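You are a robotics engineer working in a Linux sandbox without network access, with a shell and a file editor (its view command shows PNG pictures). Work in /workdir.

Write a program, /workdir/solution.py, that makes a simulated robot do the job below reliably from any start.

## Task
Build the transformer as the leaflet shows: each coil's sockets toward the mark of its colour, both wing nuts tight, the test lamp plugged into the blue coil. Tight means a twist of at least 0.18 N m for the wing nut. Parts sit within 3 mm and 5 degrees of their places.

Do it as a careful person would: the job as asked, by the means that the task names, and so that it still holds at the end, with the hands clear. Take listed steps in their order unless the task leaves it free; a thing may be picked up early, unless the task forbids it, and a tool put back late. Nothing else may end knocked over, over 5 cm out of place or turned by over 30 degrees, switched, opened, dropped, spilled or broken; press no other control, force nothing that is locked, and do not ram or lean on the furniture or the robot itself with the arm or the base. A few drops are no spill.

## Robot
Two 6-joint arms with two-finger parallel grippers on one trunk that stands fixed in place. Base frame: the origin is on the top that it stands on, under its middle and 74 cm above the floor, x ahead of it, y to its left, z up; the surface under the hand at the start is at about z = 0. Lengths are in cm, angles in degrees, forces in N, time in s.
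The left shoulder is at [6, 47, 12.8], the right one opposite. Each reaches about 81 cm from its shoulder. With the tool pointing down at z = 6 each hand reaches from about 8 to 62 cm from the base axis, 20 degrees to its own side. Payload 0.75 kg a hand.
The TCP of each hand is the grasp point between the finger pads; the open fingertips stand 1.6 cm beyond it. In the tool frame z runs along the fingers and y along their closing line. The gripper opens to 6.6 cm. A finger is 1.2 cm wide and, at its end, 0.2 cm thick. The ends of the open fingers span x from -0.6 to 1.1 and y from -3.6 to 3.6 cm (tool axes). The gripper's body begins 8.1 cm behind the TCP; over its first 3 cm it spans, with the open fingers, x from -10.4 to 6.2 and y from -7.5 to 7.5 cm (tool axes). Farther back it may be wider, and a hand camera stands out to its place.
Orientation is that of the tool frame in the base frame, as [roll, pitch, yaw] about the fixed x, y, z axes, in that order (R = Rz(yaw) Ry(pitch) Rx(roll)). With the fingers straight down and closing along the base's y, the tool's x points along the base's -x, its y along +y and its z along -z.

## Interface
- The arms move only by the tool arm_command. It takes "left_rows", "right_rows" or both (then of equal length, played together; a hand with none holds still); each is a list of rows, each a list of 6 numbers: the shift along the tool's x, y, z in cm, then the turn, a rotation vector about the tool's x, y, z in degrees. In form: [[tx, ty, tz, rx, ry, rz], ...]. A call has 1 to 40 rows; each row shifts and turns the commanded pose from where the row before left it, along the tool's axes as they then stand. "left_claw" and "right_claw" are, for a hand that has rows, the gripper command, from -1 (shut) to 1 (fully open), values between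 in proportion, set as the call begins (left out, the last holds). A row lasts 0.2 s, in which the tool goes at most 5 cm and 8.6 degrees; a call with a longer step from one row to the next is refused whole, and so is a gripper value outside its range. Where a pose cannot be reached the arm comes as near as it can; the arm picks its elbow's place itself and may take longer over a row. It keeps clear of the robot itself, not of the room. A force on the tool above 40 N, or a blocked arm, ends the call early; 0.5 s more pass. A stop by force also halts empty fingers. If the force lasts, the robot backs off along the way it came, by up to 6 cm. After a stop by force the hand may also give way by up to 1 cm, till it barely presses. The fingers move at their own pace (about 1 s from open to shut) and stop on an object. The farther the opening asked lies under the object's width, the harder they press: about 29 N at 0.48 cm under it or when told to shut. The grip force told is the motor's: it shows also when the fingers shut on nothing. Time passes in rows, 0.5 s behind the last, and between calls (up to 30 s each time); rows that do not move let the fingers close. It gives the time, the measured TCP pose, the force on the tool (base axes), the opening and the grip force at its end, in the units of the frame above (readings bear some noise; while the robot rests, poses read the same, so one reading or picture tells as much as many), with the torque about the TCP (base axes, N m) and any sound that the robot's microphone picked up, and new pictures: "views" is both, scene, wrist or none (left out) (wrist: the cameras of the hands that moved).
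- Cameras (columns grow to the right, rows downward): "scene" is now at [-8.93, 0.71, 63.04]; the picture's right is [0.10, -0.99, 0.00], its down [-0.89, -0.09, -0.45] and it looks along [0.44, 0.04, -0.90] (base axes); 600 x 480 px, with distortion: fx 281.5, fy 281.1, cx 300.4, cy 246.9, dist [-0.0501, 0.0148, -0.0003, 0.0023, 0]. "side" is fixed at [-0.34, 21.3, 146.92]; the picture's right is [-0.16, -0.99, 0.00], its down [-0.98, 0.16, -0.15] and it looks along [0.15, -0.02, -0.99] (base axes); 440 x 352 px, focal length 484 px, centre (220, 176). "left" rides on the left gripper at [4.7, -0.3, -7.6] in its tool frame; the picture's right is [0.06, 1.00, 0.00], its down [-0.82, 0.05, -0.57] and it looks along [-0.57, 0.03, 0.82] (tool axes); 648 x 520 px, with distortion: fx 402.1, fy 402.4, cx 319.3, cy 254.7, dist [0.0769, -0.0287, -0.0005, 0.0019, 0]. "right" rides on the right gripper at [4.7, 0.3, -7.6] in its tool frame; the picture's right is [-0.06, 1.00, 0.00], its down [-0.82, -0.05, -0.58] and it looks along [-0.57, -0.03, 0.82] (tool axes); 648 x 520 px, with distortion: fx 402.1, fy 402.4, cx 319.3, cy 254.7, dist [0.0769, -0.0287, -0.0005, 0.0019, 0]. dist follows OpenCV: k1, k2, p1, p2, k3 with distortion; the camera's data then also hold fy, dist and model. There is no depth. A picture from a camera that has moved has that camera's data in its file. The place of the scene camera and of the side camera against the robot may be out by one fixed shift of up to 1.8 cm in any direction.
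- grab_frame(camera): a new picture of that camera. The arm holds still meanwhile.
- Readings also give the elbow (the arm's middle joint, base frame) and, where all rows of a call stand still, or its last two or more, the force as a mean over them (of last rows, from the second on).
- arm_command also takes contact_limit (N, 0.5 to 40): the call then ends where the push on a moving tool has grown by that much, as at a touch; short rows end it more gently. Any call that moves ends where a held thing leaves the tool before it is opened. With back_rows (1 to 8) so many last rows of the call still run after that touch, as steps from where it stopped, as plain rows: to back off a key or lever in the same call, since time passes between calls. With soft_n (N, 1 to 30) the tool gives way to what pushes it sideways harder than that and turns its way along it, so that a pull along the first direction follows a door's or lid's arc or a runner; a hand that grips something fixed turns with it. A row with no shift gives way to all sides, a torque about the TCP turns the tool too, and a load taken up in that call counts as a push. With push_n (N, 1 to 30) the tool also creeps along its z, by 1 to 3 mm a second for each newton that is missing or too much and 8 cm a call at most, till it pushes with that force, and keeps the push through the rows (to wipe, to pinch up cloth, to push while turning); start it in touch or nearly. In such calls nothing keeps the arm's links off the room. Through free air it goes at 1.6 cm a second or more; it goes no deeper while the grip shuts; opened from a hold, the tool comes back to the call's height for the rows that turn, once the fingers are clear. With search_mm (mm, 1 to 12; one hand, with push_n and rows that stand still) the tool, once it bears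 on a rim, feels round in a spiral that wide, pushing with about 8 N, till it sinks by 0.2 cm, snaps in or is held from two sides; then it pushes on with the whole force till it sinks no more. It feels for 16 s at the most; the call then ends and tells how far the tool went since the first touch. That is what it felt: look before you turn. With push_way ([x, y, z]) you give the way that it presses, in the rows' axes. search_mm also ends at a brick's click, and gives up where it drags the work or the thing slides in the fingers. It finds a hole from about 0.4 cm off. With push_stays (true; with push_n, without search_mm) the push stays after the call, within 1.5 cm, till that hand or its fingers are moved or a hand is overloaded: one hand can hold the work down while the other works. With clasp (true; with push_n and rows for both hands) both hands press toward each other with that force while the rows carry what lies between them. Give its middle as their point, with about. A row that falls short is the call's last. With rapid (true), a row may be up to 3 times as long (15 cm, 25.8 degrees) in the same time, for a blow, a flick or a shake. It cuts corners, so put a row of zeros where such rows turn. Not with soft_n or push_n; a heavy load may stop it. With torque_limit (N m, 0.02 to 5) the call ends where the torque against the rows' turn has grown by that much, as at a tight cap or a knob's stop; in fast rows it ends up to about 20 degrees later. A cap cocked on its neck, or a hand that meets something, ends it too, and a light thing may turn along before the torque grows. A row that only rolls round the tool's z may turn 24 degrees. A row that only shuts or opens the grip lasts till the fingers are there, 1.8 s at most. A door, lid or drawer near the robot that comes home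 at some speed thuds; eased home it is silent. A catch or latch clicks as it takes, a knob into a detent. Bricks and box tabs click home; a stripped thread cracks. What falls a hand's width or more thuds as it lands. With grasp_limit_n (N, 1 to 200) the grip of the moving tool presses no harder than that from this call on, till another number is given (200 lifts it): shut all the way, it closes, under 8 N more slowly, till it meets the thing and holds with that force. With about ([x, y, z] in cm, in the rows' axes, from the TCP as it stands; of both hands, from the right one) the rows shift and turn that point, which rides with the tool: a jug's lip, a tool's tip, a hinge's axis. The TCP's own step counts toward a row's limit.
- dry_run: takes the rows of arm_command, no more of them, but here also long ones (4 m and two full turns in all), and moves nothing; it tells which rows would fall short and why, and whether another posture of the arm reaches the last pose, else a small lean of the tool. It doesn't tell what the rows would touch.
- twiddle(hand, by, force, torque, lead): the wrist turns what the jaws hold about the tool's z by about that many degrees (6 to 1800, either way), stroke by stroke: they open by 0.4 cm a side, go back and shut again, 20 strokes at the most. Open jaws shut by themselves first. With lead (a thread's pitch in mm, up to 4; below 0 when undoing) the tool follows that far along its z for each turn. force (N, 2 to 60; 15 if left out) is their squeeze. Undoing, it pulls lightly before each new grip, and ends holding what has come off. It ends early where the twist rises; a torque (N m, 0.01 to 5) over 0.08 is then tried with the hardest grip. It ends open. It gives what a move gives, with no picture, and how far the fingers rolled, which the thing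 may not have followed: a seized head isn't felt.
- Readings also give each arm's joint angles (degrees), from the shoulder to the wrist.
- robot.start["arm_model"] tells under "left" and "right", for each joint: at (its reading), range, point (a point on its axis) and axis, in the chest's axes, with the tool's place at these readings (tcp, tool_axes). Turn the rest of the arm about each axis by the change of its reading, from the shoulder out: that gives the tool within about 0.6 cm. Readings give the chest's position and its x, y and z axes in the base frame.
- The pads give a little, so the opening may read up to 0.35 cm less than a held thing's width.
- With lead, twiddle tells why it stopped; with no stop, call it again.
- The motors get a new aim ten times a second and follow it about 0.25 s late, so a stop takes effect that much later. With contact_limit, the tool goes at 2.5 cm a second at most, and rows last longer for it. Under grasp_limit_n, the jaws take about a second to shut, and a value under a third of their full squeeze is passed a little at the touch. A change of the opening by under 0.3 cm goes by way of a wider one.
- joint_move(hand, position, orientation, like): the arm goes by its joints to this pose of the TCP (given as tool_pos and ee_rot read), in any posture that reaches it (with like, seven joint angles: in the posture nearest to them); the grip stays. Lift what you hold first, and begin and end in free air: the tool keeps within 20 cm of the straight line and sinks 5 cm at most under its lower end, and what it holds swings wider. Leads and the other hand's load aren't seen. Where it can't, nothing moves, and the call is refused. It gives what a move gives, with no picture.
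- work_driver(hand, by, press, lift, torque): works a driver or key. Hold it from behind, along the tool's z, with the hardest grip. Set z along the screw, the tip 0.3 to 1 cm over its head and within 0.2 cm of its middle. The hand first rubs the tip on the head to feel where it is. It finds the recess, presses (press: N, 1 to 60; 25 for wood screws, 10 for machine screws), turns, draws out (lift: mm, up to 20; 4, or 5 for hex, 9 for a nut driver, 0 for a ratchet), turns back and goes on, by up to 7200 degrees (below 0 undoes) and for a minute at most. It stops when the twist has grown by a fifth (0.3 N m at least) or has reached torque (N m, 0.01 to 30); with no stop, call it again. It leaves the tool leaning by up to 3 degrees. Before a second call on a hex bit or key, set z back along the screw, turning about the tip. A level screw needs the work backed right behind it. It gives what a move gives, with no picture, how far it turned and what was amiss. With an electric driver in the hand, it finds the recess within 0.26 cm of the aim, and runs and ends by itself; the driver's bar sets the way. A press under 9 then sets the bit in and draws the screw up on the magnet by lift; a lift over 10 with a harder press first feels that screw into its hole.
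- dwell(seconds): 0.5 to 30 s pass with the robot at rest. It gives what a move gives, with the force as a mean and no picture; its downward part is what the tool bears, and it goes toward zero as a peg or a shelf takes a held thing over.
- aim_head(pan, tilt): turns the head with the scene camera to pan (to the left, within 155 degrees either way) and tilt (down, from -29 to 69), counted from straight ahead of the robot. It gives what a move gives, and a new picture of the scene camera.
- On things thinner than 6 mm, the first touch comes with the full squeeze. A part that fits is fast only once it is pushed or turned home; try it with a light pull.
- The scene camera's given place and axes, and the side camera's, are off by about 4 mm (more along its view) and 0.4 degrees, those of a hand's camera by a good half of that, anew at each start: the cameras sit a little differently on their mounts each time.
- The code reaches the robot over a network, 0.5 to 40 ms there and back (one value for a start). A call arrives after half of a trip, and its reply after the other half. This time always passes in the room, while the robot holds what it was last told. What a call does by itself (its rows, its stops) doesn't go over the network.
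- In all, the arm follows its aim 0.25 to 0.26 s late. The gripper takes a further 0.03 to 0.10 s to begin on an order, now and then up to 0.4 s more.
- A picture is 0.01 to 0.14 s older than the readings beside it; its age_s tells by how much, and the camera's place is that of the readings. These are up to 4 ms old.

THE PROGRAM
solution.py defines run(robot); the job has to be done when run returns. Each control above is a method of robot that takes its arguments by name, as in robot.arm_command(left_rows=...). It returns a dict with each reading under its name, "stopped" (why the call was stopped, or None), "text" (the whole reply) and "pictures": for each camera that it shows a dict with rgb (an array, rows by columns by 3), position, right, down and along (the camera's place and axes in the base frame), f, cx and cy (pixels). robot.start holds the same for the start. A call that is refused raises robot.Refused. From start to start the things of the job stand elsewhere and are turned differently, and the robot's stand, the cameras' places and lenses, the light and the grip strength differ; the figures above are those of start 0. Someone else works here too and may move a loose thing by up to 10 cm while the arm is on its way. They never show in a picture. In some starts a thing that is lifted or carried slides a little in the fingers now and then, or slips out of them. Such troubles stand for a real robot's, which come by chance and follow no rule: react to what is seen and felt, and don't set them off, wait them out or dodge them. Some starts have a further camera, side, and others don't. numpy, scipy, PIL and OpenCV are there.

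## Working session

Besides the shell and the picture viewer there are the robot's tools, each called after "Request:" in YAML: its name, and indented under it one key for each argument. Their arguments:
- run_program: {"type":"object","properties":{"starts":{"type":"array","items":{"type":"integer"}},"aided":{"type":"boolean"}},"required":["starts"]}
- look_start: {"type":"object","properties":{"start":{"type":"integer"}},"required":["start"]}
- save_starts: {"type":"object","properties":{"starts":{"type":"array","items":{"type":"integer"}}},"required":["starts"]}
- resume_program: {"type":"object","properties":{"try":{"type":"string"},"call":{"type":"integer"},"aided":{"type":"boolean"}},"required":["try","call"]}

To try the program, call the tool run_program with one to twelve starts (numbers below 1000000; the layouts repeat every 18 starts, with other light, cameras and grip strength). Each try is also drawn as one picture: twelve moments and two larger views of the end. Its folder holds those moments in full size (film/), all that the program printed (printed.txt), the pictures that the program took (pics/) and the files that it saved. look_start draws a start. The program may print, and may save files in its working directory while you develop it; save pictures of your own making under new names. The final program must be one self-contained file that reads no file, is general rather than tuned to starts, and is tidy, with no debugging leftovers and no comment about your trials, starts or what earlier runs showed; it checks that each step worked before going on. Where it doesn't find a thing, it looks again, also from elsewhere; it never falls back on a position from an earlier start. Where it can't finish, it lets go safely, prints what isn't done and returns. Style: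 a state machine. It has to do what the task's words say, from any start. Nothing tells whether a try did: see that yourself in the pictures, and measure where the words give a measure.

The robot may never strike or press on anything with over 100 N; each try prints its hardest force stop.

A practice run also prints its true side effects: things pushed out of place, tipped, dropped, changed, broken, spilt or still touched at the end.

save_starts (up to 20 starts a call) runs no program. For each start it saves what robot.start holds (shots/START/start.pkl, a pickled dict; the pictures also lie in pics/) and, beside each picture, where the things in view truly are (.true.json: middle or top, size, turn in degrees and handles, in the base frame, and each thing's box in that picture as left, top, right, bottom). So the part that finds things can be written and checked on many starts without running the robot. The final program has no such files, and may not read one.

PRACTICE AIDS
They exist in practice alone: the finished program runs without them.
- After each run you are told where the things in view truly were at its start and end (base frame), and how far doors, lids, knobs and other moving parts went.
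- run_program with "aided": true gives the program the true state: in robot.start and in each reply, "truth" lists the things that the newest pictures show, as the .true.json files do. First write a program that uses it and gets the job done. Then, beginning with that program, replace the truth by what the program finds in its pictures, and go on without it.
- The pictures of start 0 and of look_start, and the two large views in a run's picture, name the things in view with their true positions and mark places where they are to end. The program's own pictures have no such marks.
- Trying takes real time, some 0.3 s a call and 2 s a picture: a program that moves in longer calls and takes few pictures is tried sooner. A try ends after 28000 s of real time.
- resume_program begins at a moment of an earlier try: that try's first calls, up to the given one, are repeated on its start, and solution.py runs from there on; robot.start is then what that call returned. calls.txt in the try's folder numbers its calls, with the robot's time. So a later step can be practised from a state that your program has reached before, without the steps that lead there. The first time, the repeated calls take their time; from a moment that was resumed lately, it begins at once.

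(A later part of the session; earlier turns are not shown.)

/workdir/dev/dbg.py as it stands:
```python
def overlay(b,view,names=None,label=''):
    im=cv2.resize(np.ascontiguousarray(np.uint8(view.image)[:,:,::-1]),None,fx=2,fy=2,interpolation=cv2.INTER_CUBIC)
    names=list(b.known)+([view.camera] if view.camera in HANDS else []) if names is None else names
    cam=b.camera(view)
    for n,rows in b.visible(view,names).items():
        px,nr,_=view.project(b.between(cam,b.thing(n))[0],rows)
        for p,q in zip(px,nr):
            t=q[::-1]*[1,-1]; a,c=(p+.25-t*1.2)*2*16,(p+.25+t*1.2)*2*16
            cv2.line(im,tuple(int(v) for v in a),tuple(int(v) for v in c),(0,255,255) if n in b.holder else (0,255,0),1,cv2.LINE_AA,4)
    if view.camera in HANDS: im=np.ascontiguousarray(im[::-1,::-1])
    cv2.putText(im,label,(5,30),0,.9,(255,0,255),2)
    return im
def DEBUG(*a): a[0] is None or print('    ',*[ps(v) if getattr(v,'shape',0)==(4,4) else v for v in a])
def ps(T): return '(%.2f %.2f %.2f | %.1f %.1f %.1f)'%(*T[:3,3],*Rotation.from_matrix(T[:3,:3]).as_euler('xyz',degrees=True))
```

```bash
cd /workdir && cat src/40_arm.py src/50_plan.py
```

```text
# ---------------------------------------------------------------------------------------------- arms

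JOINTS = [0, 1, 3, 4, 5, 6]
FRICTION_LEAD = np.array([[0.09, 0.45, 0.2, 0.1, 0.1, 0.12], [-0.09, -0.7, -0.4, -0.1, -0.1, -0.12]])
LOADED = np.array([0, 1, 1, 0, 0, 0])
JOINT_SCATTER = 0.08
STILL = [0.0] * 6
FULL_OPENING = 6.6


def hand_pose(p, yaw, lean=(0, 0, 0)):
    return pose(p, rot(lean) @ rot(Z, yaw) @ DOWN)


class Arm:
    """One arm's kinematics, its last readings, and the pose that it is commanded to."""

    def __init__(self, hand, start):
        model, chest = start["arm_model"][hand], pose(start["chest position"], np.transpose(start["chest axes"]))
        self.hand, self.side = hand, 1 if hand == "left" else -1
        self.zero, self.limits = np.array(model["at"])[JOINTS], np.array(model["range"])[JOINTS].T
        self.points = apply(chest, model["point"])[JOINTS]
        self.axes = unit(np.array(model["axis"])[JOINTS]) @ chest[:3, :3].T
        self.tip = chest @ pose(model["tcp"], rot(rotvec(np.transpose(model["tool_axes"]))))
        self.read(start)
        self.command, self.friction = self.reading, FRICTION_LEAD.copy()

    def read(self, reply):
        position, angles, joints, self.width, self.grip, force, moment = (reply[f"{self.hand}_{key}"] for key in (
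            "tool_pos", "ee_rot", "joint angles", "grip_width", "grip_force", "contact_force", "moment"))
        self.reading = pose(position, Rotation.from_euler("xyz", angles, degrees=True).as_matrix())
        self.joints, self.force, self.moment = np.array(joints)[JOINTS], np.array(force), np.array(moment)
        self.jacobian = self.forward(self.joints)[1]

    def forward(self, joints):
        """The tool's pose and its step for a degree of each joint."""
        G, points, axes = np.eye(4), [], []
        for point, axis, angle in zip(self.points, self.axes, joints - self.zero):
            points.append(apply(G, point))
            axes.append(G[:3, :3] @ axis)
            R = rot(axis, angle)
            G = G @ pose(point - R @ point, R)
        T = G @ self.tip
        return T, np.r_[np.radians(np.cross(axes, T[:3, 3] - points)).T, np.transpose(axes)]

    def lean_and_yaw(self, T):
        """A tool's attitude, with the yaw counted in the range that the last joint can reach."""
        axis = np.cross(-Z, T[:3, 2])
        lean = unit(axis) * np.degrees(np.arctan2(norm(axis), -T[2, 2]))
        outward = T[:2, 3] - self.points[0, :2]
        middle = np.degrees(np.arctan2(outward[1], outward[0]))
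        return lean, middle + wrap(yaw_of(rot(-lean) @ T[:3, :3] @ DOWN) - middle)

    def solve(self, T):
        """The joint angles for a pose, or None if it is out of easy reach."""
        outward = T[:2, 3] - self.points[0, :2]
        swing = -self.side * np.degrees(np.arctan2(outward[1], outward[0]))
        joints = np.array([swing, 10, 75, 0, 95, swing + self.side * self.lean_and_yaw(T)[1]])
        for _ in range(25):
            here, jacobian = self.forward(joints)
            step = np.linalg.solve(jacobian.T @ jacobian + 1e-4 * np.eye(6), jacobian.T @ gap(T, here))
            joints = joints + step * min(1, 30 / max(np.abs(step).max(), 1e-9))
            if np.abs(step).max() < 0.05:
                room = np.minimum(joints - self.limits[0], self.limits[1] - joints)
                return joints if (room > [5, 5, 18, 5, 5, 8]).all() and joints[4] > 15 else None
        return None

    def line(self, A, B, stride):
        """Poses from A (left out) to B, as far apart as a row may go."""
        (lean0, yaw0), (lean1, yaw1) = self.lean_and_yaw(A), self.lean_and_yaw(B)
        turn = np.hypot(norm(lean1 - lean0), yaw1 - yaw0)
        count = int(max(norm(B[:3, 3] - A[:3, 3]) / stride, turn / 7.5)) + 1
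        return [hand_pose(A[:3, 3] + t * (B[:3, 3] - A[:3, 3]), yaw0 + t * (yaw1 - yaw0), lean0 + t * (lean1 - lean0))
                for t in np.arange(1, count + 1) / count]

    def rows(self, poses):
        """The rows that take the command through these poses."""
        rows = []
        for B in poses:
            step = gap(B, self.command)
            rolling = norm(step[:3]) + norm(np.cross(step[3:], B[:3, 2])) < 1e-6
            count = int(max(norm(step[:3]) / 4.8, norm(step[3:]) / (23.5 if rolling else 8.4))) + 1
            for _ in range(count):
                rows.append((both(self.command).T @ step / count).tolist())
                self.command = nudged(self.command, step / count)
        return rows

    def roll_left(self):
        """How far the tool can still turn clockwise."""
        return self.limits[1, 5] + np.sign(self.jacobian[3:, 5] @ self.reading[:3, 2]) * -self.joints[5] - 6

    def twist(self):
        """The torque against a clockwise turn of the tool."""
        return -self.moment @ self.reading[:3, 2]

    def lead(self):
        """By how much the command is ahead of each joint."""
        return np.linalg.solve(self.jacobian, gap(self.command, self.reading))

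    def lead_for(self, motion, lead):
        """The leads that just overcome friction for joints that are to move, and leave the others at rest."""
        upper, lower = self.friction
        margin = np.minimum(0.3, (upper - lower) / 2)
        resting = np.clip(lead, lower + margin, upper - margin)
        return np.where(np.abs(motion) < 0.02, resting, np.where(motion > 0, upper, lower))

    def learn(self, asked, moved):
        """Corrects the leads at which the joints break loose, after a move in free air."""
        went = np.abs(moved) > 0.1
        rising = np.where(went, moved, asked) > 0
        surplus = self.lead() - np.where(rising, *self.friction)
        surplus *= np.where(went, 1, 1.5 * (surplus * asked > 0)) * (0.3 + 0.2 * LOADED)
        self.friction += np.where([rising, ~rising], 1, np.where(LOADED, 0.5 * went, 1)) * surplus
        excess = np.maximum(np.diff(self.friction, axis=0) - 0.7 * np.diff(FRICTION_LEAD, axis=0), 0)
        self.friction += excess * [[0.5], [-0.5]]


class Trouble(Exception):
    """A step didn't work."""


class Stopped(Trouble):
    """A move ended early."""


class Lost(Trouble):
    """A thing isn't where it was thought to be."""

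    def __init__(self, name, what):
        super().__init__(f"the {name} {what}")
        self.name = name


class Rig:
    """The robot as the job uses it. Poses are true ones, as the belief has them."""

    def __init__(self, robot):
        self.robot, self.heard = robot, ""
        self.arms = {hand: Arm(hand, robot.start) for hand in HANDS}
        views = {hand: View(hand, robot.start["pictures"][hand]) for hand in HANDS}
        self.belief = Belief(self.arms, {hand: inv(self.arms[hand].reading) @ views[hand].told for hand in HANDS})
        for hand in HANDS:
            self.belief.absorb(views[hand], [hand])

    def call(self, control, **arguments):
        reply = getattr(self.robot, control)(**arguments)
        self.heard += str(reply.get("heard", ""))
        for hand, arm in self.arms.items():
            before = arm.reading
            arm.read(reply)
            self.belief.moved(hand, gap(arm.reading, before))
        return reply

    def picture(self, camera):
        view = View(camera, self.robot.grab_frame(camera=camera)["pictures"][camera])
        if camera in HANDS:
            view.cover_fingers(self.belief.value[camera, "mount"], self.arms[camera].width)
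        return view

    def send(self, hand, poses, pause=1, opening=None, **options):
        """Commands poses as the readings have them."""
        arm = self.arms[hand]
        if opening is not None:
            options[hand + "_claw"] = float(np.clip(2 * opening / FULL_OPENING - 1, -1, 1))
        rows = (arm.rows(poses) if poses else []) + [STILL] * pause
        for first in range(0, len(rows), 40):
            reply = self.call("arm_command", **{hand + "_rows": rows[first:first + 40]}, **options)
            if reply["stopped"] or "out of reach" in reply["text"]:
                arm.command = arm.reading
                raise Stopped(f"the {hand} arm was stopped: {reply['stopped'] or 'out of reach'}")

    def go(self, hand, *goals, stride=3.0, opening=None):
        """Moves through poses in free air, with the joints' friction allowed for."""
        arm, path, poses = self.arms[hand], [self.belief[hand]], []
        for goal in goals:
            path += arm.line(path[-1], goal, stride)
        joints, jacobian, lead = arm.joints, arm.jacobian, arm.lead()
        for A, B in zip(path, path[1:]):
            motion = np.linalg.solve(jacobian.T @ jacobian + 1e-4 * np.eye(6), jacobian.T @ gap(B, A))
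            joints = joints + motion
            jacobian, lead = arm.forward(joints)[1], arm.lead_for(motion, lead)
            poses.append(nudged(B, jacobian @ lead - self.belief.reading_error(hand, jacobian)))
        self.send(hand, poses, opening=opening)
        arm.learn(0 * motion, motion * (np.abs(motion) > 0.25))

    def step(self, hand, goal, point, weights, free=True):
        """One short move of a point toward its goal. Joints that would add more scatter than help stay at rest."""
        arm, tool = self.arms[hand], self.belief[hand]
        measure = weights[:, None] * lever(point - tool[:3, 3])
        effect, error = measure @ arm.jacobian, measure @ gap(goal, tool)
        choices = []
        for used in itertools.product((0, 1), repeat=6):
            A = effect * used
            asked = np.linalg.solve(A.T @ A + 1e-4 * np.eye(6), A.T @ error)
            choices.append((norm(A @ asked - error) ** 2 + JOINT_SCATTER ** 2 * (A * A).sum(), asked))
        asked, before = min(choices, key=lambda choice: choice[0])[1], arm.reading
        lead = arm.lead_for(asked, arm.lead())
        shares = np.linspace(0, 1, int(norm(arm.jacobian[:3] @ asked) / 0.6) + 2)[1:]
        self.send(hand, [nudged(before, arm.jacobian @ (lead + share * asked)) for share in shares])
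        if free:
            arm.learn(asked, np.linalg.solve(arm.jacobian, gap(arm.reading, before)))
        return asked.any()

    def miss(self, hand, goal, point, weights):
        tool = self.belief[hand]
        return norm(weights * (lever(point - tool[:3, 3]) @ gap(goal, tool)))

    def settle(self, hand, goal, point, weights, tolerance, tries=6):
        for _ in range(tries):
            if self.miss(hand, goal, point, weights) < tolerance or not self.step(hand, goal, point, weights):
                break

    def roll(self, hand, degrees, stride, **options):
        """Turns the tool about its own axis, clockwise as seen from the wrist."""
        shares = np.linspace(0, 1, int(abs(degrees) / stride) + 2)[1:]
        self.send(hand, [self.arms[hand].command @ turned(share * degrees) for share in shares], **options)

    def grip(self, hand, opening):
        self.send(hand, [], pause=2 + int(abs(opening - self.arms[hand].width) / 3), opening=opening)
# ------------------------------------------------------------------------------------------ planning

Handle = collections.namedtuple("Handle", "centre axis width bite")
Seat = collections.namedtuple("Seat", "base place entry")
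Grasp = collections.namedtuple("Grasp", "hand handle tool seat")
FINGERTIPS, WRIST, REACH = 1.62, 20.0, 59.0
TRUNK = np.array([[[-6.0, -6, 0], [6, 6, 60]]])

COIL_HANDLES = [Handle([0, 0, 3.2], X, 5.2, 1.0)]
NUT_HANDLES = [Handle([0, 0, 1.15], Y, 3.4, 0.8)]
HUB = Handle([0, 0, 0.6], X, 1.5, 0.25)
HANDLES = {"core": [Handle([0, k * LIMB, 5.1], Y, 2.0, 1.0) for k in (1, -1)],
           "red coil": COIL_HANDLES, "blue coil": COIL_HANDLES,
           "yoke": [Handle([0, 0, 1], X, 2.0, 0.65)],
           "clamp bar": [Handle([0, 0, 0.4], X, 2.0, 0.3)],
           "first nut": NUT_HANDLES, "second nut": NUT_HANDLES,
           "lamp": [Handle([0, 0, 0.87], Y, 3.6, 0.55)]}


def screwed(name, seat):
    return name in NUTS and seat.base == "stand"


def variants(name, seat, step=45):
    """A seat in all the turns in which the thing may sit in it."""
    yaws = range(0, 180, step) if screwed(name, seat) else (0, 180) if SHAPES[name].symmetric else (0,)
    return [seat._replace(place=seat.place @ turned(yaw)) for yaw in yaws]


class Planner:
    """Chooses grasps and paths that are in reach and clear of the things."""

    def __init__(self, rig):
        self.arms, self.belief = rig.arms, rig.belief

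    def goal(self, seat):
        return self.belief[seat.base] @ seat.place

    def clearance(self, boxes, T, skip=()):
        """How far boxes at a pose are from the lying things and the robot's trunk."""
        corners = apply(T, boxes[:, CORNERS, range(3)].reshape(-1, 3))
        lo, hi, least = corners.min(0) - 4, corners.max(0) + 4, distance(TRUNK, corners)
        for name in self.belief.known - {"board", *skip, *self.belief.holder}:
            shape, B = SHAPES[name], self.belief[name]
            points = apply(B, shape.frame)
            if (points.min(0) < hi).all() and (points.max(0) > lo).all():
                least = min(least, distance(boxes, apply(inv(T), points)),
                            distance(shape.boxes, apply(inv(B), corners)))
        return least

    def room(self, boxes, T, skip=()):
        """The same with the board and the table."""
        lowest = apply(T, boxes[:, CORNERS, range(3)])[..., 2].min()
        return min(self.clearance(boxes, T, skip), lowest - self.ground(T[:3, 3]))

    def ground(self, point):
        """The level of the board, or beside it of the table."""
        board = self.belief["board"]
        on_board = (np.abs(apply(inv(board), point))[:2] < SHAPES["board"].hi[:2] + 1).all()
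        return board[2, 3] - (0 if on_board else BOARD_TOP)

    def stretch(self, hand, T):
        """The distance of the wrist from the shoulder."""
        return norm(T[:3, 3] - WRIST * T[:3, 2] - self.arms[hand].points[1])

    def in_reach(self, hand, T):
        """A pose leaned toward the shoulder as far as the arm needs."""
        axis = unit(np.cross(T[:3, 3] - self.arms[hand].points[1], Z))
        for _ in range(30):
            if self.stretch(hand, T) < REACH - 1:
                break
            T = nudged(T, np.r_[0, 0, 0, 2 * axis])
        return T

    def strain(self, hand, T, lift):
        """The cost of holding the tool at a pose and lifting it from there."""
        lean, stretch = np.degrees(np.arccos(np.clip(-T[2, 2], -1, 1))), self.stretch(hand, raised(T, lift))
        return lean / 60 + max(stretch - 54, 0) ** 2 / 20 if lean < 56 and stretch < REACH else np.inf

    def crowding(self, name, grasp, T, gap):
        """The cost of what is near the hand at a pose, with its fingers that much wider than the thing."""
        room = self.room(hand_boxes(grasp.handle.width + gap), T, [name])
        return 6 * max(0.25 - room, 0) if room > -0.1 and self.arms[grasp.hand].solve(T) is not None else np.inf

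    def best_grasp(self, name, here, seats):
        """The cost and the grasp that best takes a thing from a pose to one of the seats."""
        goals, found = [self.goal(seat) for seat in seats], []
        leans = [0] if screwed(name, seats[0]) else range(-180, 180, 10)
        for handle, way, lean, hand in itertools.product(HANDLES[name], (1, -1), leans, HANDS):
            closing = way * handle.axis
            along = rot(handle.axis, lean) @ (X if handle.axis[2] else -Z)
            for share in (1, 0.7, 0.3) if (here[:3, :3] @ along)[2] < -0.5 else ():
                tool = pose(handle.centre + along * (share * handle.bite - FINGERTIPS),
                            np.array([np.cross(closing, along), closing, along]).T)
                cost = self.strain(hand, here @ tool, 2) + 1.5 * (1 - share)
                for seat, goal in zip(seats, goals) if cost < np.inf else ():
                    end = goal @ tool
                    facing = end[:2, 0] @ unit(self.arms[hand].points[0, :2] - goal[:2, 3])
                    found.append((cost + self.strain(hand, end, seat.entry + 1) - 0.3 * facing,
                                  Grasp(hand, handle, tool, seat)))
        best = np.inf, None
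        for cost, grasp in sorted(found, key=lambda item: item[0]):
            if cost < best[0]:
                cost += self.crowding(name, grasp, here @ grasp.tool, 1.0)
            if cost < best[0]:
                cost += self.crowding(name, grasp, self.goal(grasp.seat) @ grasp.tool, 0.3)
            if cost < best[0]:
                best = cost, grasp
        return best

    def spots(self, name, toward):
        """Free places for standing a thing on the board: those on its way toward a point come first."""
        shape, board, here = SHAPES[name], self.belief["board"], self.belief[name][:3, 3]
        places = [pose([x, y, 0], rot(Z, yaw)) for x in np.arange(-10, 11, 2.5) for y in np.arange(-25, 26, 2.5)
                  for yaw in range(0, 180 if shape.symmetric else 360, 45)]
        for place in sorted(places, key=lambda T: norm(apply(board, T[:3, 3]) - [here, toward]).sum()):
            inside = (np.abs(apply(place, shape.frame))[:, :2] < SHAPES["board"].hi[:2] - 1).all()
            if inside and self.clearance(shape.boxes, board @ place, [name]) > 2.5:
                yield Seat("board", place, 0.5)

    def next_grasp(self, name, seat):
        """The grasp that takes a thing to its seat, or else to a place from where another grasp does."""
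        here, seats = self.belief[name], variants(name, seat)
        cost, grasp = self.best_grasp(name, here, seats)
        ways = [(cost, grasp)] if grasp else []
        for spot in self.spots(name, self.goal(seat)[:3, 3]) if cost > 3 else ():
            onward = self.best_grasp(name, self.goal(spot), seats)[0]
            if onward < 3:
                cost, grasp = self.best_grasp(name, here, variants(name, spot))
                ways += [(cost + onward + 2, grasp)] if grasp else []
            if len(ways) > 12:
                break
        if not ways:
            raise Trouble(f"no grasp takes the {name} to its place")
        return min(ways, key=lambda item: item[0])[1]

    def nearest_spot(self, name, grasp):
        """A place for standing a held thing."""
        tool, ways = inv(self.belief.value[name]), []
        for spot in self.spots(name, self.belief[name][:3, 3]):
            for seat in variants(name, spot):
                T = self.goal(seat) @ tool
                cost = self.strain(grasp.hand, T, 2) + abs(gap(T, self.belief[grasp.hand])[5]) / 180
                if cost < np.inf and self.crowding(name, grasp, T, 1.0) < 1:
                    ways.append((cost, seat))
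            if len(ways) > 12:
                break
        if not ways:
            raise Trouble(f"there is no place to stand the {name}")
        return min(ways, key=lambda item: item[0])[1]

    def route(self, hand, goal, width):
        """Poses that rise, pass over the things and come down on a goal."""
        arm, start, belief = self.arms[hand], self.belief[hand], self.belief
        bodies = [(hand_boxes(width), np.eye(4))]
        bodies += [(SHAPES[name].boxes, belief.value[name]) for name, by in belief.holder.items() if by == hand]
        line, rises = [start] + arm.line(start, goal, 1.5), []
        for T in line:
            rise = 0.0
            while rise < 18 and min(self.room(boxes, self.in_reach(hand, raised(T, rise)) @ B)
                                    for boxes, B in bodies) < 1.3:
                rise += 0.75
            rises.append(rise)
        if max(rises) == 0:
            return [goal]
        rises = np.array([max(rises[max(i - 1, 0):i + 2]) for i in range(len(line))])
        ridge = [0]
        while ridge[-1] < len(line) - 1:
            slopes = (rises[ridge[-1] + 1:] - rises[ridge[-1]]) / np.arange(1, len(line) - ridge[-1])
            ridge.append(len(line) - 1 - slopes[::-1].argmax())
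        return [self.in_reach(hand, raised(line[i], rises[i])) for i in ridge] + [goal]
```

```bash
cd /workdir && cat src/60_hand.py src/70_job.py
```

```text
# ------------------------------------------------------------------------------------------ handling

SEATED = 0.2
FIRST_TWIST, TIGHT = 0.14, 0.42
REGRIP_OPENING = 4.8
FEELS = 0.12 * np.array([[0, 0], [0, 0], [1, 0], [-1, 0], [0, 1], [0, -1], [2, 0], [-2, 0]])


def entered(name):
    """The level over its seat at which a part has gone in; nuts and lamp are then still to be fastened."""
    return 0.85 if name in NUTS else 0.6 if name == "lamp" else SEATED


class Handler:
    """Picks things up, sets them in, screws them on and lets go of them."""

    def __init__(self, rig):
        self.rig, self.arms, self.belief, self.planner = rig, rig.arms, rig.belief, Planner(rig)

    def travel(self, hand, goal, opening=None):
        width = max(self.arms[hand].width, opening or 0)
        self.rig.go(hand, *self.planner.route(hand, goal, width), opening=opening)

    def rise(self, hand, height):
        tool = self.belief[hand]
        self.rig.go(hand, raised(tool, min(height, 2.5)), self.planner.in_reach(hand, raised(tool, height)), stride=1.2)

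    def sight(self, hand, name, shift, turn):
        """Looks at a thing that may have shifted and turned by so much."""
        self.belief.loosen(name, spread(shift, turn))
        if not seen(name, self.belief.observe(self.rig.picture(hand), [name])):
            raise Lost(name, "isn't where it was")

    def approach(self, name, grasp):
        """Brings the open fingers round a thing."""
        rig, belief, hand = self.rig, self.belief, grasp.hand
        self.travel(hand, self.planner.in_reach(hand, raised(belief[name] @ grasp.tool, 5)), FULL_OPENING)
        self.sight(hand, name, [0.3, 0.3, 0.02], [0.1, 0.1, 3])
        rig.go(hand, raised(belief[name] @ grasp.tool, 2.5), raised(belief[name] @ grasp.tool, 0.5), stride=1.2,
               opening=min(grasp.handle.width + 1.6, FULL_OPENING))
        self.sight(hand, name, [0.1, 0.1, 0.01], [0.1, 0.1, 1])

    def take(self, name, grasp, tolerance=0.13):
        """Shuts the fingers on a thing, which lines it up with them."""
        belief, hand, handle = self.belief, grasp.hand, grasp.handle
        goal = belief[name] @ grasp.tool
        self.rig.settle(hand, goal, goal[:3, 3], spread([0.7, 0.7, 1], 0.04), tolerance)
        self.rig.grip(hand, 0)
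        self.rig.heard = ""
        if not self.gripped(grasp):
            raise Lost(name, "wasn't caught by the fingers")
        belief.attach(name, hand)
        belief.loosen(name, spread([0.08, 0.4, 0.05], [4, 1, 6]))
        held, change = belief.entry(name)
        axis, offset = held[:3, :3] @ handle.axis, held[:3, :3] @ handle.centre
        swing = np.degrees(np.cross(axis, np.sign(axis[1]) * Y))
        belief.tell((lever(offset) @ change)[[1, 3, 5]], [-held[1, 3] - offset[1], swing[0], swing[2]],
                    [0.04, 0.7, 0.7])

    def gripped(self, grasp):
        return -0.4 < self.arms[grasp.hand].width - grasp.handle.width < 0.15

    def check_hold(self, name, grasp, shift=0.03, turn=0.4):
        """Looks how a thing sits in the fingers. Gives the fits of the things around."""
        view = self.rig.picture(grasp.hand)
        fits = self.belief.follow(view, name, shift, turn)
        DEBUG("held", {k: np.round(v, 2) for k, v in fits.items()})
        around = self.belief.observe(view)
        if not (seen(name, fits) and self.gripped(grasp)):
            raise Trouble(f"the {name} has slipped")
        return around

    def level(self, name, seat):
        return (inv(self.planner.goal(seat)) @ self.belief[name])[2, 3]

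    def aim(self, name, seat, height):
        """For a held thing at a height over a seat: the tool's pose, the point that counts, the errors' weights."""
        place, swing = raised(self.planner.goal(seat), height), 0.015 * SHAPES[name].radius
        return place @ inv(self.belief.value[name]), place[:3, 3], spread([1, 1, 0.35], [max(swing, 0.04), 0.04, swing])

    def lower(self, name, seat, to, stride, pushes):
        """Lowers a held thing step by step, pushing a little harder where it sticks. Tells whether it got there."""
        stalls = 0
        while (before := self.level(name, seat)) > to and stalls < pushes and "snap" not in self.rig.heard:
            height = max(before - stride, to - 0.2) - 0.4 * stalls
            self.rig.step(self.belief.holder[name], *self.aim(name, seat, height), free=False)
            stalls = stalls + 1 if before - self.level(name, seat) < 0.08 else 0
            DEBUG("level", inv(self.planner.goal(seat)) @ self.belief[name])
        return before <= to

    def put_down(self, name, grasp):
        """Stands a held thing on the board."""
        hand, seat = grasp.hand, grasp.seat
        self.travel(hand, self.planner.in_reach(hand, self.aim(name, seat, 2.5)[0]))
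        self.belief.follow(view := self.rig.picture(hand), name, 0.08, 1.5)
        self.belief.observe(view)
        self.rig.go(hand, self.aim(name, seat, 0.8)[0], stride=0.7)
        self.lower(name, seat, -0.15, 0.5, 1)

    def set_in(self, name, grasp):
        """Brings a held thing over its seat and lowers it, feeling whether it goes in."""
        rig, hand, seat = self.rig, grasp.hand, grasp.seat
        self.travel(hand, self.planner.in_reach(hand, self.aim(name, seat, seat.entry + 2)[0]))
        around = self.check_hold(name, grasp, 0.08, 1.5)
        built = np.reshape([around[other] for other in ("stand", "core", seat.base) if other in around], (-1, 2))
        if (built[:, 0] - 0.4) @ built[:, 1] < -5:
            raise Lost("stand", "isn't where it was")
        axes, height = rot(Z, yaw_of(self.belief.relative(hand, seat.base) @ pose(R=DOWN)))[:, :2], seat.entry
        for feel in FEELS:
            tried = seat._replace(place=shifted(seat.place, axes @ feel))
            rig.go(hand, self.aim(name, tried, height + 0.6)[0], stride=0.7)
            rig.settle(hand, *self.aim(name, tried, height + 0.3), 0.1, 4)
            self.check_hold(name, grasp)
            rig.settle(hand, *self.aim(name, tried, height + 0.25), 0.05)
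            DEBUG("hover", inv(self.planner.goal(seat)) @ self.belief[name], self.belief.doubt(name, seat.base))
            if self.lower(name, tried, seat.entry - 0.35, 0.35, 2):
                self.lower(name, seat, 0.03, 0.6, 1 if name in NUTS else 2)
            self.belief.jostled()
            self.check_hold(name, grasp, 0.05, 1)
            DEBUG("end", inv(self.planner.goal(seat)) @ self.belief[name])
            if self.level(name, seat) < entered(name):
                return
            height = max(self.level(name, seat), seat.entry)
        raise Trouble(f"the {name} doesn't go in")

    def push_home(self, name, grasp):
        """Pushes a plug in until it snaps or goes no deeper."""
        self.lower(name, grasp.seat, -1, 0.3, 5)
        self.belief.jostled()
        self.check_hold(name, grasp, 0.05, 1)
        if "snap" not in self.rig.heard and self.level(name, grasp.seat) > SEATED:
            raise Trouble(f"the {name} doesn't go home")

    def let_go(self, name, grasp):
        """Opens the fingers and draws them off."""
        if name in self.belief.holder:
            self.belief.detach(name)
        self.rig.grip(grasp.hand, min(grasp.handle.width + 0.7, FULL_OPENING))
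        self.rise(grasp.hand, 5.5)
        self.rig.grip(grasp.hand, FULL_OPENING)

    def sight_on_stud(self, name, grasp):
        """Looks at a nut on its stud, which may have turned any way."""
        belief, view = self.belief, self.rig.picture(grasp.hand)
        level = np.clip(self.level(name, grasp.seat), 0, entered(name))
        belief.observe(view, [name])
        guesses = [("stand", raised(seat.place, level), spread([0.03, 0.03, 0.1], [0.5, 0.5, 6]))
                   for seat in variants(name, grasp.seat, 12)]
        if not belief.discover([view], name, guesses):
            raise Lost(name, "isn't on its stud")
        DEBUG("nut", belief.relative(name, "stand"), belief.relative(grasp.hand, name))

    def stroke(self, name, grasp):
        """Gives a held nut up to half a turn. Tells whether it met resistance."""
        try:
            self.rig.roll(grasp.hand, min(180, self.arms[grasp.hand].roll_left()), 12, torque_limit=FIRST_TWIST)
        except Stopped:
            return True
        return False

    def regrip(self, name, grasp, degrees):
        """Lets go of a nut on its stud, turns the hand by so much and takes the nut anew."""
        belief, hand = self.belief, grasp.hand
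        belief.detach(name)
        self.rig.grip(hand, REGRIP_OPENING)
        self.rig.roll(hand, degrees, 23)
        self.sight_on_stud(name, grasp)
        if abs(gap(belief[name] @ grasp.tool, belief[hand])[5]) > 90:
            belief.value[name] = belief.value[name] @ turned(180)
        self.take(name, grasp, 0.2)

    def tighten(self, name, grasp):
        """Takes a nut by its hub, where the fingers can't slip past its wings, and twists it tight."""
        arm, hub = self.arms[grasp.hand], grasp._replace(handle=HUB, tool=turned(90) @ grasp.tool)
        self.regrip(name, hub, -90 if arm.roll_left() < 200 else 90)
        if self.level(name, grasp.seat) > SEATED:
            raise Trouble(f"the {name} binds before it is down")
        while arm.twist() < TIGHT:
            if arm.roll_left() < 5 or not self.gripped(hub):
                raise Trouble(f"the {name} doesn't come tight")
            self.rig.roll(grasp.hand, 5, 5, pause=2)
# ----------------------------------------------------------------------------------------------- job

ORDER = ("core", "red coil", "blue coil", "yoke", "clamp bar", *NUTS, "lamp")
FASTENED = (*NUTS, "lamp")
WORK_AREA = np.array([[10, -35], [55, 35]])
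HEAD_AIMS = [(0, 58), (20, 52), (-20, 52), (0, 66), (0, 45)]
ASIDE = np.array([30, 32, 26])
LOOKOUTS = [(-1.5, 27, 23), (-11, 25, 22), (9, 25, 22), (-2, 16, 24), (-11, 14, 22), (7, 14, 22), (-2, 36, 24)]
WAITING = (-1.5, 35, 23)
MOST_TROUBLES, MOST_STROKES = 8, 24


class Job:
    """The state machine. Each state is a method that gives the next state."""

    def __init__(self, robot):
        self.rig = Rig(robot)
        self.handler = Handler(self.rig)
        self.robot, self.belief, self.planner = robot, self.rig.belief, self.handler.planner
        self.name, self.grasp, self.red_side = ORDER[0], None, None
        self.built, self.studs, self.handled, self.troubles = {}, {}, set(), collections.Counter()

    def run(self, state):
        while state:
            try:
                DEBUG(self.hook(state))
                state = state()
            except (Trouble, self.robot.Refused) as trouble:
                print(f"Trouble at the {self.name}: {trouble}.")
                if isinstance(trouble, Lost):
                    self.drop(trouble.name)
                self.troubles[self.name] += 1
                state = self.recover if self.troubles[self.name] <= MOST_TROUBLES else self.give_up

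    # Helpers

    def drop(self, name):
        """Gives up what was known of a thing's place."""
        self.belief.forget(name)
        self.built.pop(name, None)

    def seat(self, name):
        """Where a part belongs."""
        if name == "core":
            return Seat("stand", pose(), 2.0)
        if name.endswith("coil"):
            upon = turned(180 * round(yaw_of(self.belief.relative("core", "stand")) / 180))
            return Seat("core", upon @ pose([0, LIMB * self.red_side * (1 if name == "red coil" else -1), 2]), 4.6)
        if name == "yoke":
            return Seat("core", pose(CORE_HEIGHT * Z), 0.6)
        if name == "clamp bar":
            return Seat("stand", pose(BAR_LEVEL * Z), STUD_TOP - BAR_LEVEL)
        if name == "lamp":
            return Seat("blue coil", pose(SOCKETS), LAMP_PINS)
        level = BAR_LEVEL + BAR_THICKNESS
        return Seat("stand", pose([0, POST * self.studs[name], level]), STUD_TOP - level)

    def offset(self, name):
        return inv(self.planner.goal(self.seat(name))) @ self.belief[name]

    def in_place(self, name):
        """Whether a part sits in its seat, though it may still have to be fastened."""
        T = self.offset(name)
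        yaw = 0 if name in NUTS else wrap(yaw_of(T), 180 if SHAPES[name].symmetric else 360)
        return norm(T[:2, 3]) < 0.3 and abs(T[2, 3]) < entered(name) + 0.1 and max(tilt_of(T), abs(yaw)) < 5

    def share_studs(self):
        """Gives each nut the stud on its side."""
        sides = [self.belief.relative(name, "stand")[1, 3] if name in self.belief.known else 0 for name in NUTS]
        self.studs = dict(zip(NUTS, (1, -1) if sides[0] > sides[1] else (-1, 1)))

    def station(self, hand, place):
        """Takes a hand over its end of the board, looking along it."""
        board, side = self.belief["board"], self.rig.arms[hand].side
        yaw = wrap(yaw_of(board), 180)
        goal = hand_pose(board[:3, 3] + rot(Z, yaw) @ (np.array(place) * [1, side, 1]), yaw - 90 * side)
        if norm(gap(goal, self.belief[hand]) * spread(1, 0.1)) > 2:
            self.handler.travel(hand, self.planner.in_reach(hand, goal), FULL_OPENING)

    def guesses(self, name):
        """The ways in which a part that has been handled may sit in its seat."""
        if name not in self.handled or self.seat(name).base not in self.belief.known:
            return []
        return [(seat.base, raised(seat.place, level), spread([0.05, 0.05, 0.15], [1, 1, 5]))
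                for seat in variants(name, self.seat(name), 12) for level in ((0.1, 0.45) if name in NUTS else (0,))]

    def rests(self, name):
        """The ways in which a part may lie, the likeliest first."""
        level = self.belief["board"][2, 3]
        stored = [pose((level - SHAPES[FIXTURES[name]].lo[2]) * Z)] if name in FIXTURES else []
        return stored + [pose(level * Z)]

    def read_marks(self, views):
        """Which of the stand's marks is the red one."""
        lead = 0
        for view, side in itertools.product(views, (1, -1)):
            points = MARK * [1, side, 1] + np.outer(np.linspace(-2.2, 2.2, 9), Y)
            points = apply(inv(self.belief.camera(view)[0]) @ self.belief["stand"], points)
            for pixel in view.pixel(points[view.shows(points)]):
                lead += side * (view.colour(pixel[None], [RED], 2) - view.colour(pixel[None], [BLUE], 2))
        return np.sign(lead) if abs(lead) > 3 else None

    def look_over(self, lookout):
        """Takes pictures of the board from both ends and from the head, and drops what they don't show."""
        for hand in HANDS:
            self.station(hand, lookout)
        views, support = [self.rig.picture(camera) for camera in (*HANDS, "scene")], collections.Counter()
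        for view in views[::-1]:
            for name, (fit, weight) in self.belief.observe(view).items():
                support[name] += (fit - FOUND + 0.1) * weight / SHAPES[name].weight
        DEBUG("support", {k: round(float(v), 2) for k, v in support.items()}, self.hook(views))
        if support["stand"] < 0:
            raise Lost("stand", "isn't where it was")
        for name in PARTS:
            if support[name] < -0.1:
                self.drop(name)
        return views

    def free_hand(self):
        """Opens the working hand and draws it off."""
        if self.name in self.belief.holder:
            self.belief.forget(self.name)
        if self.grasp and self.rig.arms[self.grasp.hand].width < FULL_OPENING - 0.3:
            self.rig.grip(self.grasp.hand, min(self.grasp.handle.width + 1, FULL_OPENING))
            self.handler.rise(self.grasp.hand, 5)

    def carries(self):
        """Whether the working hand holds a part that isn't in its seat."""
        return self.name in self.belief.holder and self.handler.gripped(self.grasp) and not self.in_place(self.name)

    def back_off(self):
        """Lifts a held part clear of its seat and picks a place for standing it."""
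        offset = self.offset(self.name)
        if norm(offset[:2, 3]) < 1:
            self.handler.rise(self.grasp.hand, 1.5 + max(self.seat(self.name).entry - offset[2, 3], 0))
        self.grasp = self.grasp._replace(seat=self.planner.nearest_spot(self.name, self.grasp))

    # States

    def locate(self):
        """Finds the stand and the board with the head's camera."""
        belief = self.belief
        for hand, arm in self.rig.arms.items():
            self.handler.travel(hand, hand_pose(ASIDE * [1, arm.side, 1], -45 * arm.side), FULL_OPENING)
        for pan, tilt in HEAD_AIMS:
            self.rig.call("aim_head", pan=pan, tilt=tilt)
            belief.loosen("scene", spread(0.2, 0.3))
            views = [self.rig.picture("scene")]
            if not belief.discover(views, "stand", (), [pose(PLATE_TOP * Z)], WORK_AREA):
                continue
            for name, place in self.built.items():
                belief.mount(name, "stand", place, spread(0.03, 0.2))
            around = belief["stand"][:2, 3] + [[-10], [10]]
            if "board" in belief.known or belief.discover(views, "board", (), [pose(BOARD_TOP * Z)], around):
                return self.survey
        raise Trouble("the stand and its board aren't to be seen")

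    def survey(self):
        """Looks for the parts, from other places too while the next one isn't found."""
        belief = self.belief
        area = belief["board"][:2, 3] + np.outer([-1, 1], SHAPES["board"].hi[:2] + 2)
        for lookout in LOOKOUTS:
            views = self.look_over(lookout)
            self.red_side = self.red_side or self.read_marks(views)
            for name in PARTS:
                if name not in belief.known and belief.discover(views, name, self.guesses(name), self.rests(name), area):
                    stored = name in FIXTURES and name not in self.handled and belief.relative(name, "board")[2, 3] > 0.5
                    if stored:
                        belief.mount(FIXTURES[name], name, pose(), spread(0.1, 0.1))
            if self.red_side and self.name in belief.known:
                return self.choose
        raise Trouble(f"the {self.name} isn't to be seen")

    def choose(self):
        """Takes the leaflet's first step that isn't done, and plans its grasp."""
        todo = [name for name in ORDER if name not in self.built]
        if not todo:
            return self.inspect
        name = self.name = todo[0]
        if name not in self.belief.known:
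            return self.survey
        if name in NUTS and not self.studs:
            self.share_studs()
        if self.in_place(name) and name not in FASTENED:
            return self.confirm
        self.grasp = self.planner.next_grasp(name, self.seat(name))
        DEBUG("grasp", self.grasp.hand, self.grasp.tool, self.grasp.seat.base, self.grasp.seat.place)
        return self.pick

    def pick(self):
        name, grasp = self.name, self.grasp
        self.station(HANDS[grasp.hand == "left"], WAITING)
        self.handler.approach(name, grasp)
        self.handled.add(name)
        self.handler.take(name, grasp)
        if name in FASTENED and self.in_place(name):
            return self.screw if name in NUTS else self.plug
        self.handler.rise(grasp.hand, 2.5)
        self.handler.check_hold(name, grasp, 0.1, 2)
        return self.put_down if grasp.seat.base == "board" else self.place

    def put_down(self):
        self.handler.put_down(self.name, self.grasp)
        return self.release

    def place(self):
        self.handler.set_in(self.name, self.grasp)
        return self.screw if self.name in NUTS else self.plug if self.name == "lamp" else self.release

    def release(self):
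        self.handler.let_go(self.name, self.grasp)
        self.handler.sight(self.grasp.hand, self.name, 0.08, 1.5)
        DEBUG("released", self.offset(self.name))
        return self.choose

    def screw(self):
        for _ in range(MOST_STROKES):
            if self.handler.stroke(self.name, self.grasp):
                return self.tighten
            self.handler.regrip(self.name, self.grasp, -180)
        raise Trouble(f"the {self.name} doesn't run down")

    def tighten(self):
        self.handler.tighten(self.name, self.grasp)
        self.handler.let_go(self.name, self.grasp)
        self.handler.sight_on_stud(self.name, self.grasp)
        return self.confirm

    def plug(self):
        self.handler.push_home(self.name, self.grasp)
        self.handler.let_go(self.name, self.grasp)
        self.handler.sight(self.grasp.hand, self.name, 0.08, 1.5)
        return self.confirm if self.in_place(self.name) else self.choose

    def confirm(self):
        """Notes a part as built in, resting flat on its seat."""
        name, seat, T = self.name, self.seat(self.name), self.offset(self.name)
        flat, change = self.belief.between(self.belief.thing(seat.base), self.belief.thing(name))
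        self.belief.loosen(name, spread([0, 0, 0.2], [2, 2, 0]))
        error = gap(seat.place @ turned(yaw_of(T)), flat)
        self.belief.tell(change[2:5], error[2:5], [0.02, 0.15, 0.15])
        self.built[name] = self.belief.relative(name, "stand")
        return self.choose

    def recover(self):
        """Gets both hands free and clear, standing a held thing on the board; the lamp, which can't stand, stays."""
        if self.carries():
            if self.name == "lamp":
                return self.place
            self.back_off()
            return self.put_down
        self.free_hand()
        return self.survey if {"stand", "board"} <= self.belief.known else self.locate

    def inspect(self):
        """Looks the finished work over with the hands clear."""
        self.look_over(LOOKOUTS[0])
        return self.finish if len(self.built) == len(ORDER) else self.choose

    def finish(self):
        print("The transformer is built.")

    def give_up(self):
        with contextlib.suppress(Trouble, self.robot.Refused):
            if self.carries():
                self.back_off()
                self.handler.put_down(self.name, self.grasp)
        with contextlib.suppress(Trouble, self.robot.Refused):
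            self.free_hand()
        print("Not done:", ", ".join(name for name in ORDER if name not in self.built))


def run(robot):
    job = Job(robot)
    job.run(job.locate)
```

```bash
cd /workdir && cat dev/mk.py dev/ld.py dev/p.sh dev/ed.py dev/mont.py; ls dev; ls runs/018_start0 | head -20
```

```text
#!/usr/bin/env python
"""mk.py tail [run call]: dev build; mk.py final"""
import sys,glob,base64
src=''.join(open(f).read()+'\n\n' for f in sorted(glob.glob('/workdir/src/*.py'))).rstrip()+'\n'
import re
src=re.sub(r'\n{4,}','\n\n\n',src)
if sys.argv[1]=='final': src=re.sub(r'(?m)^ *DEBUG\(.*\n','',src)
else:
    state=None
    if len(sys.argv)>2: state=base64.b64encode(open(glob.glob(f'/workdir/runs/{sys.argv[2]}*/s{int(sys.argv[3]):04d}.pkl')[0],'rb').read())
    src+=open('/workdir/dev/dbg.py').read()+open('/workdir/dev/harness.py').read()+open(f'/workdir/dev/{sys.argv[1]}.py').read()+f'\nSTATE={state!r}\n'
compile(src,'s','exec'); open('/workdir/solution.py','w').write(src); print(len(src.split('\n')),'lines')
import sys,time,pickle,glob; sys.path.insert(0,'/workdir/dev')
from mont import mont
exec(''.join(open(f).read() for f in sorted(glob.glob('/workdir/src/*.py'))+['/workdir/dev/dbg.py']))
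np.set_printoptions(suppress=True,linewidth=220,precision=2)
def log(run): return pickle.load(open(glob.glob(f'/workdir/runs/{run}*/log.pkl')[0],'rb'))
def start(n): return pickle.load(open(f'/workdir/shots/{n}/start.pkl','rb'))

def state(run,n):
    d=pickle.load(open(glob.glob(f'/workdir/runs/{run}*/s{n:04d}.pkl')[0],'rb')); rig=Rig.__new__(Rig); rig.arms={}
    for h in HANDS: rig.arms[h]=Arm.__new__(Arm); rig.arms[h].__dict__.update(d['arms'][h])
    rig.belief=Belief.__new__(Belief); rig.belief.__dict__.update(d['belief']); rig.belief.arms=rig.arms; rig.more=d['more']
    return rig
def views(run,n):
    out=[]
    for d in pickle.load(open(glob.glob(f'/workdir/runs/{run}*/v{n:04d}.pkl')[0],'rb')):
        v=View.__new__(View); v.__dict__.update(d); v.image=np.float32(v.image); out.append(v)
    return out
import json
def pictures(run):
    """call number -> picture dict"""
    d=glob.glob(f'/workdir/runs/{run}*')[0]; files=sorted(glob.glob(d+'/pics/*.png'),key=lambda f:int(f.split('/')[-1].split('_')[0]))
    calls=[e for e in log(run) if e[1]=='grab_frame']; files=files[len(files)-len(calls):]
    assert len(files)==len(calls),(len(files),len(calls))
    return {e[0]:f for e,f in zip(calls,files)}
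def load_picture(f):
    j=json.load(open(f[:-4]+'.json')); j['rgb']=cv2.imread(f)[:,:,::-1]; return j
def replay(run,rig,first,last):
    """yields (n, view or None, entry) after feeding the readings"""
    P=pictures(run)
    for e in log(run):
        if first<e[0]<=last:
            for hand,arm in rig.arms.items() if e[1]!='grab_frame' else ():
                before=arm.reading; arm.read(e[3]); rig.belief.moved(hand,gap(arm.reading,before))
            v=None
            if e[0] in P:
                c=e[2]['camera']; v=View(c,load_picture(P[e[0]]))
                if c in HANDS: v.cover_fingers(rig.belief.value[c,'mount'],rig.arms[c].width)
            yield e[0],v,e
#!/bin/bash
d=$(ls -d /workdir/runs/${1:-*}* | tail -1); echo $d
cut -c1-${W:-200} $d/dev.txt | sed 's/arm_com //; s/ M\[[^]]*, \([^],]*\)\]/ Mz\1/; s/ w[0-9.]* g[0-9]* $//'
import glob
def P(p): return glob.glob(f'/workdir/src/{p}*.py')[0]
def sub(p,old,new):
    p=P(p); s=open(p).read(); assert s.count(old)==1,(p,old,s.count(old)); open(p,'w').write(s.replace(old,new))
def between(p,a,b,new):
    p=P(p); s=open(p).read(); i=s.index(a); j=s.index(b,i) if b else len(s); open(p,'w').write(s[:i]+new+s[j:])
import cv2,sys,numpy as np
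def mont(files,out,cols=3,rot=False,scale=1.0):
    ims=[cv2.imread(f) if isinstance(f,str) else f for f in files]
    if rot: ims=[i[::-1,::-1] for i in ims]
    H=max(i.shape[0] for i in ims);W=max(i.shape[1] for i in ims)
    ims=[np.pad(i,((0,H-i.shape[0]),(0,W-i.shape[1]),(0,0))) for i in ims]
    while len(ims)%cols: ims.append(np.zeros_like(ims[0]))
    m=np.vstack([np.hstack(ims[k:k+cols]) for k in range(0,len(ims),cols)])
    if scale!=1: m=cv2.resize(m,None,fx=scale,fy=scale,interpolation=cv2.INTER_CUBIC if scale>1 else cv2.INTER_AREA)
    cv2.imwrite(out,m)
if __name__=='__main__':
    mont(sys.argv[5:],sys.argv[1],int(sys.argv[2]),sys.argv[3]=='r',float(sys.argv[4]))
base.py
cal.pkl
calfing.py
calib.py
dbg.py
e1.py
e2.py
e3.py
e4.py
e5.py
ed.py
fit0.py
geo.py
harness.py
job.py
kin0.py
ld.py
lg.py
mk.py
mont.py
p.sh
shapes0.py
view0.py
x1.py
x2.py
x3.py
x4.py
x5.py
x6.py
calls.txt
dev.txt
film
film.png
log.pkl
o0009l.jpg
o0009r.jpg
o0009s.jpg
o0012l.jpg
o0014l.jpg
o0019l.jpg
o0021l.jpg
o0027l.jpg
o0038l.jpg
o0044l.jpg
o0056l.jpg
o0059l.jpg
o0067l.jpg
o0069l.jpg
o0071l.jpg
```

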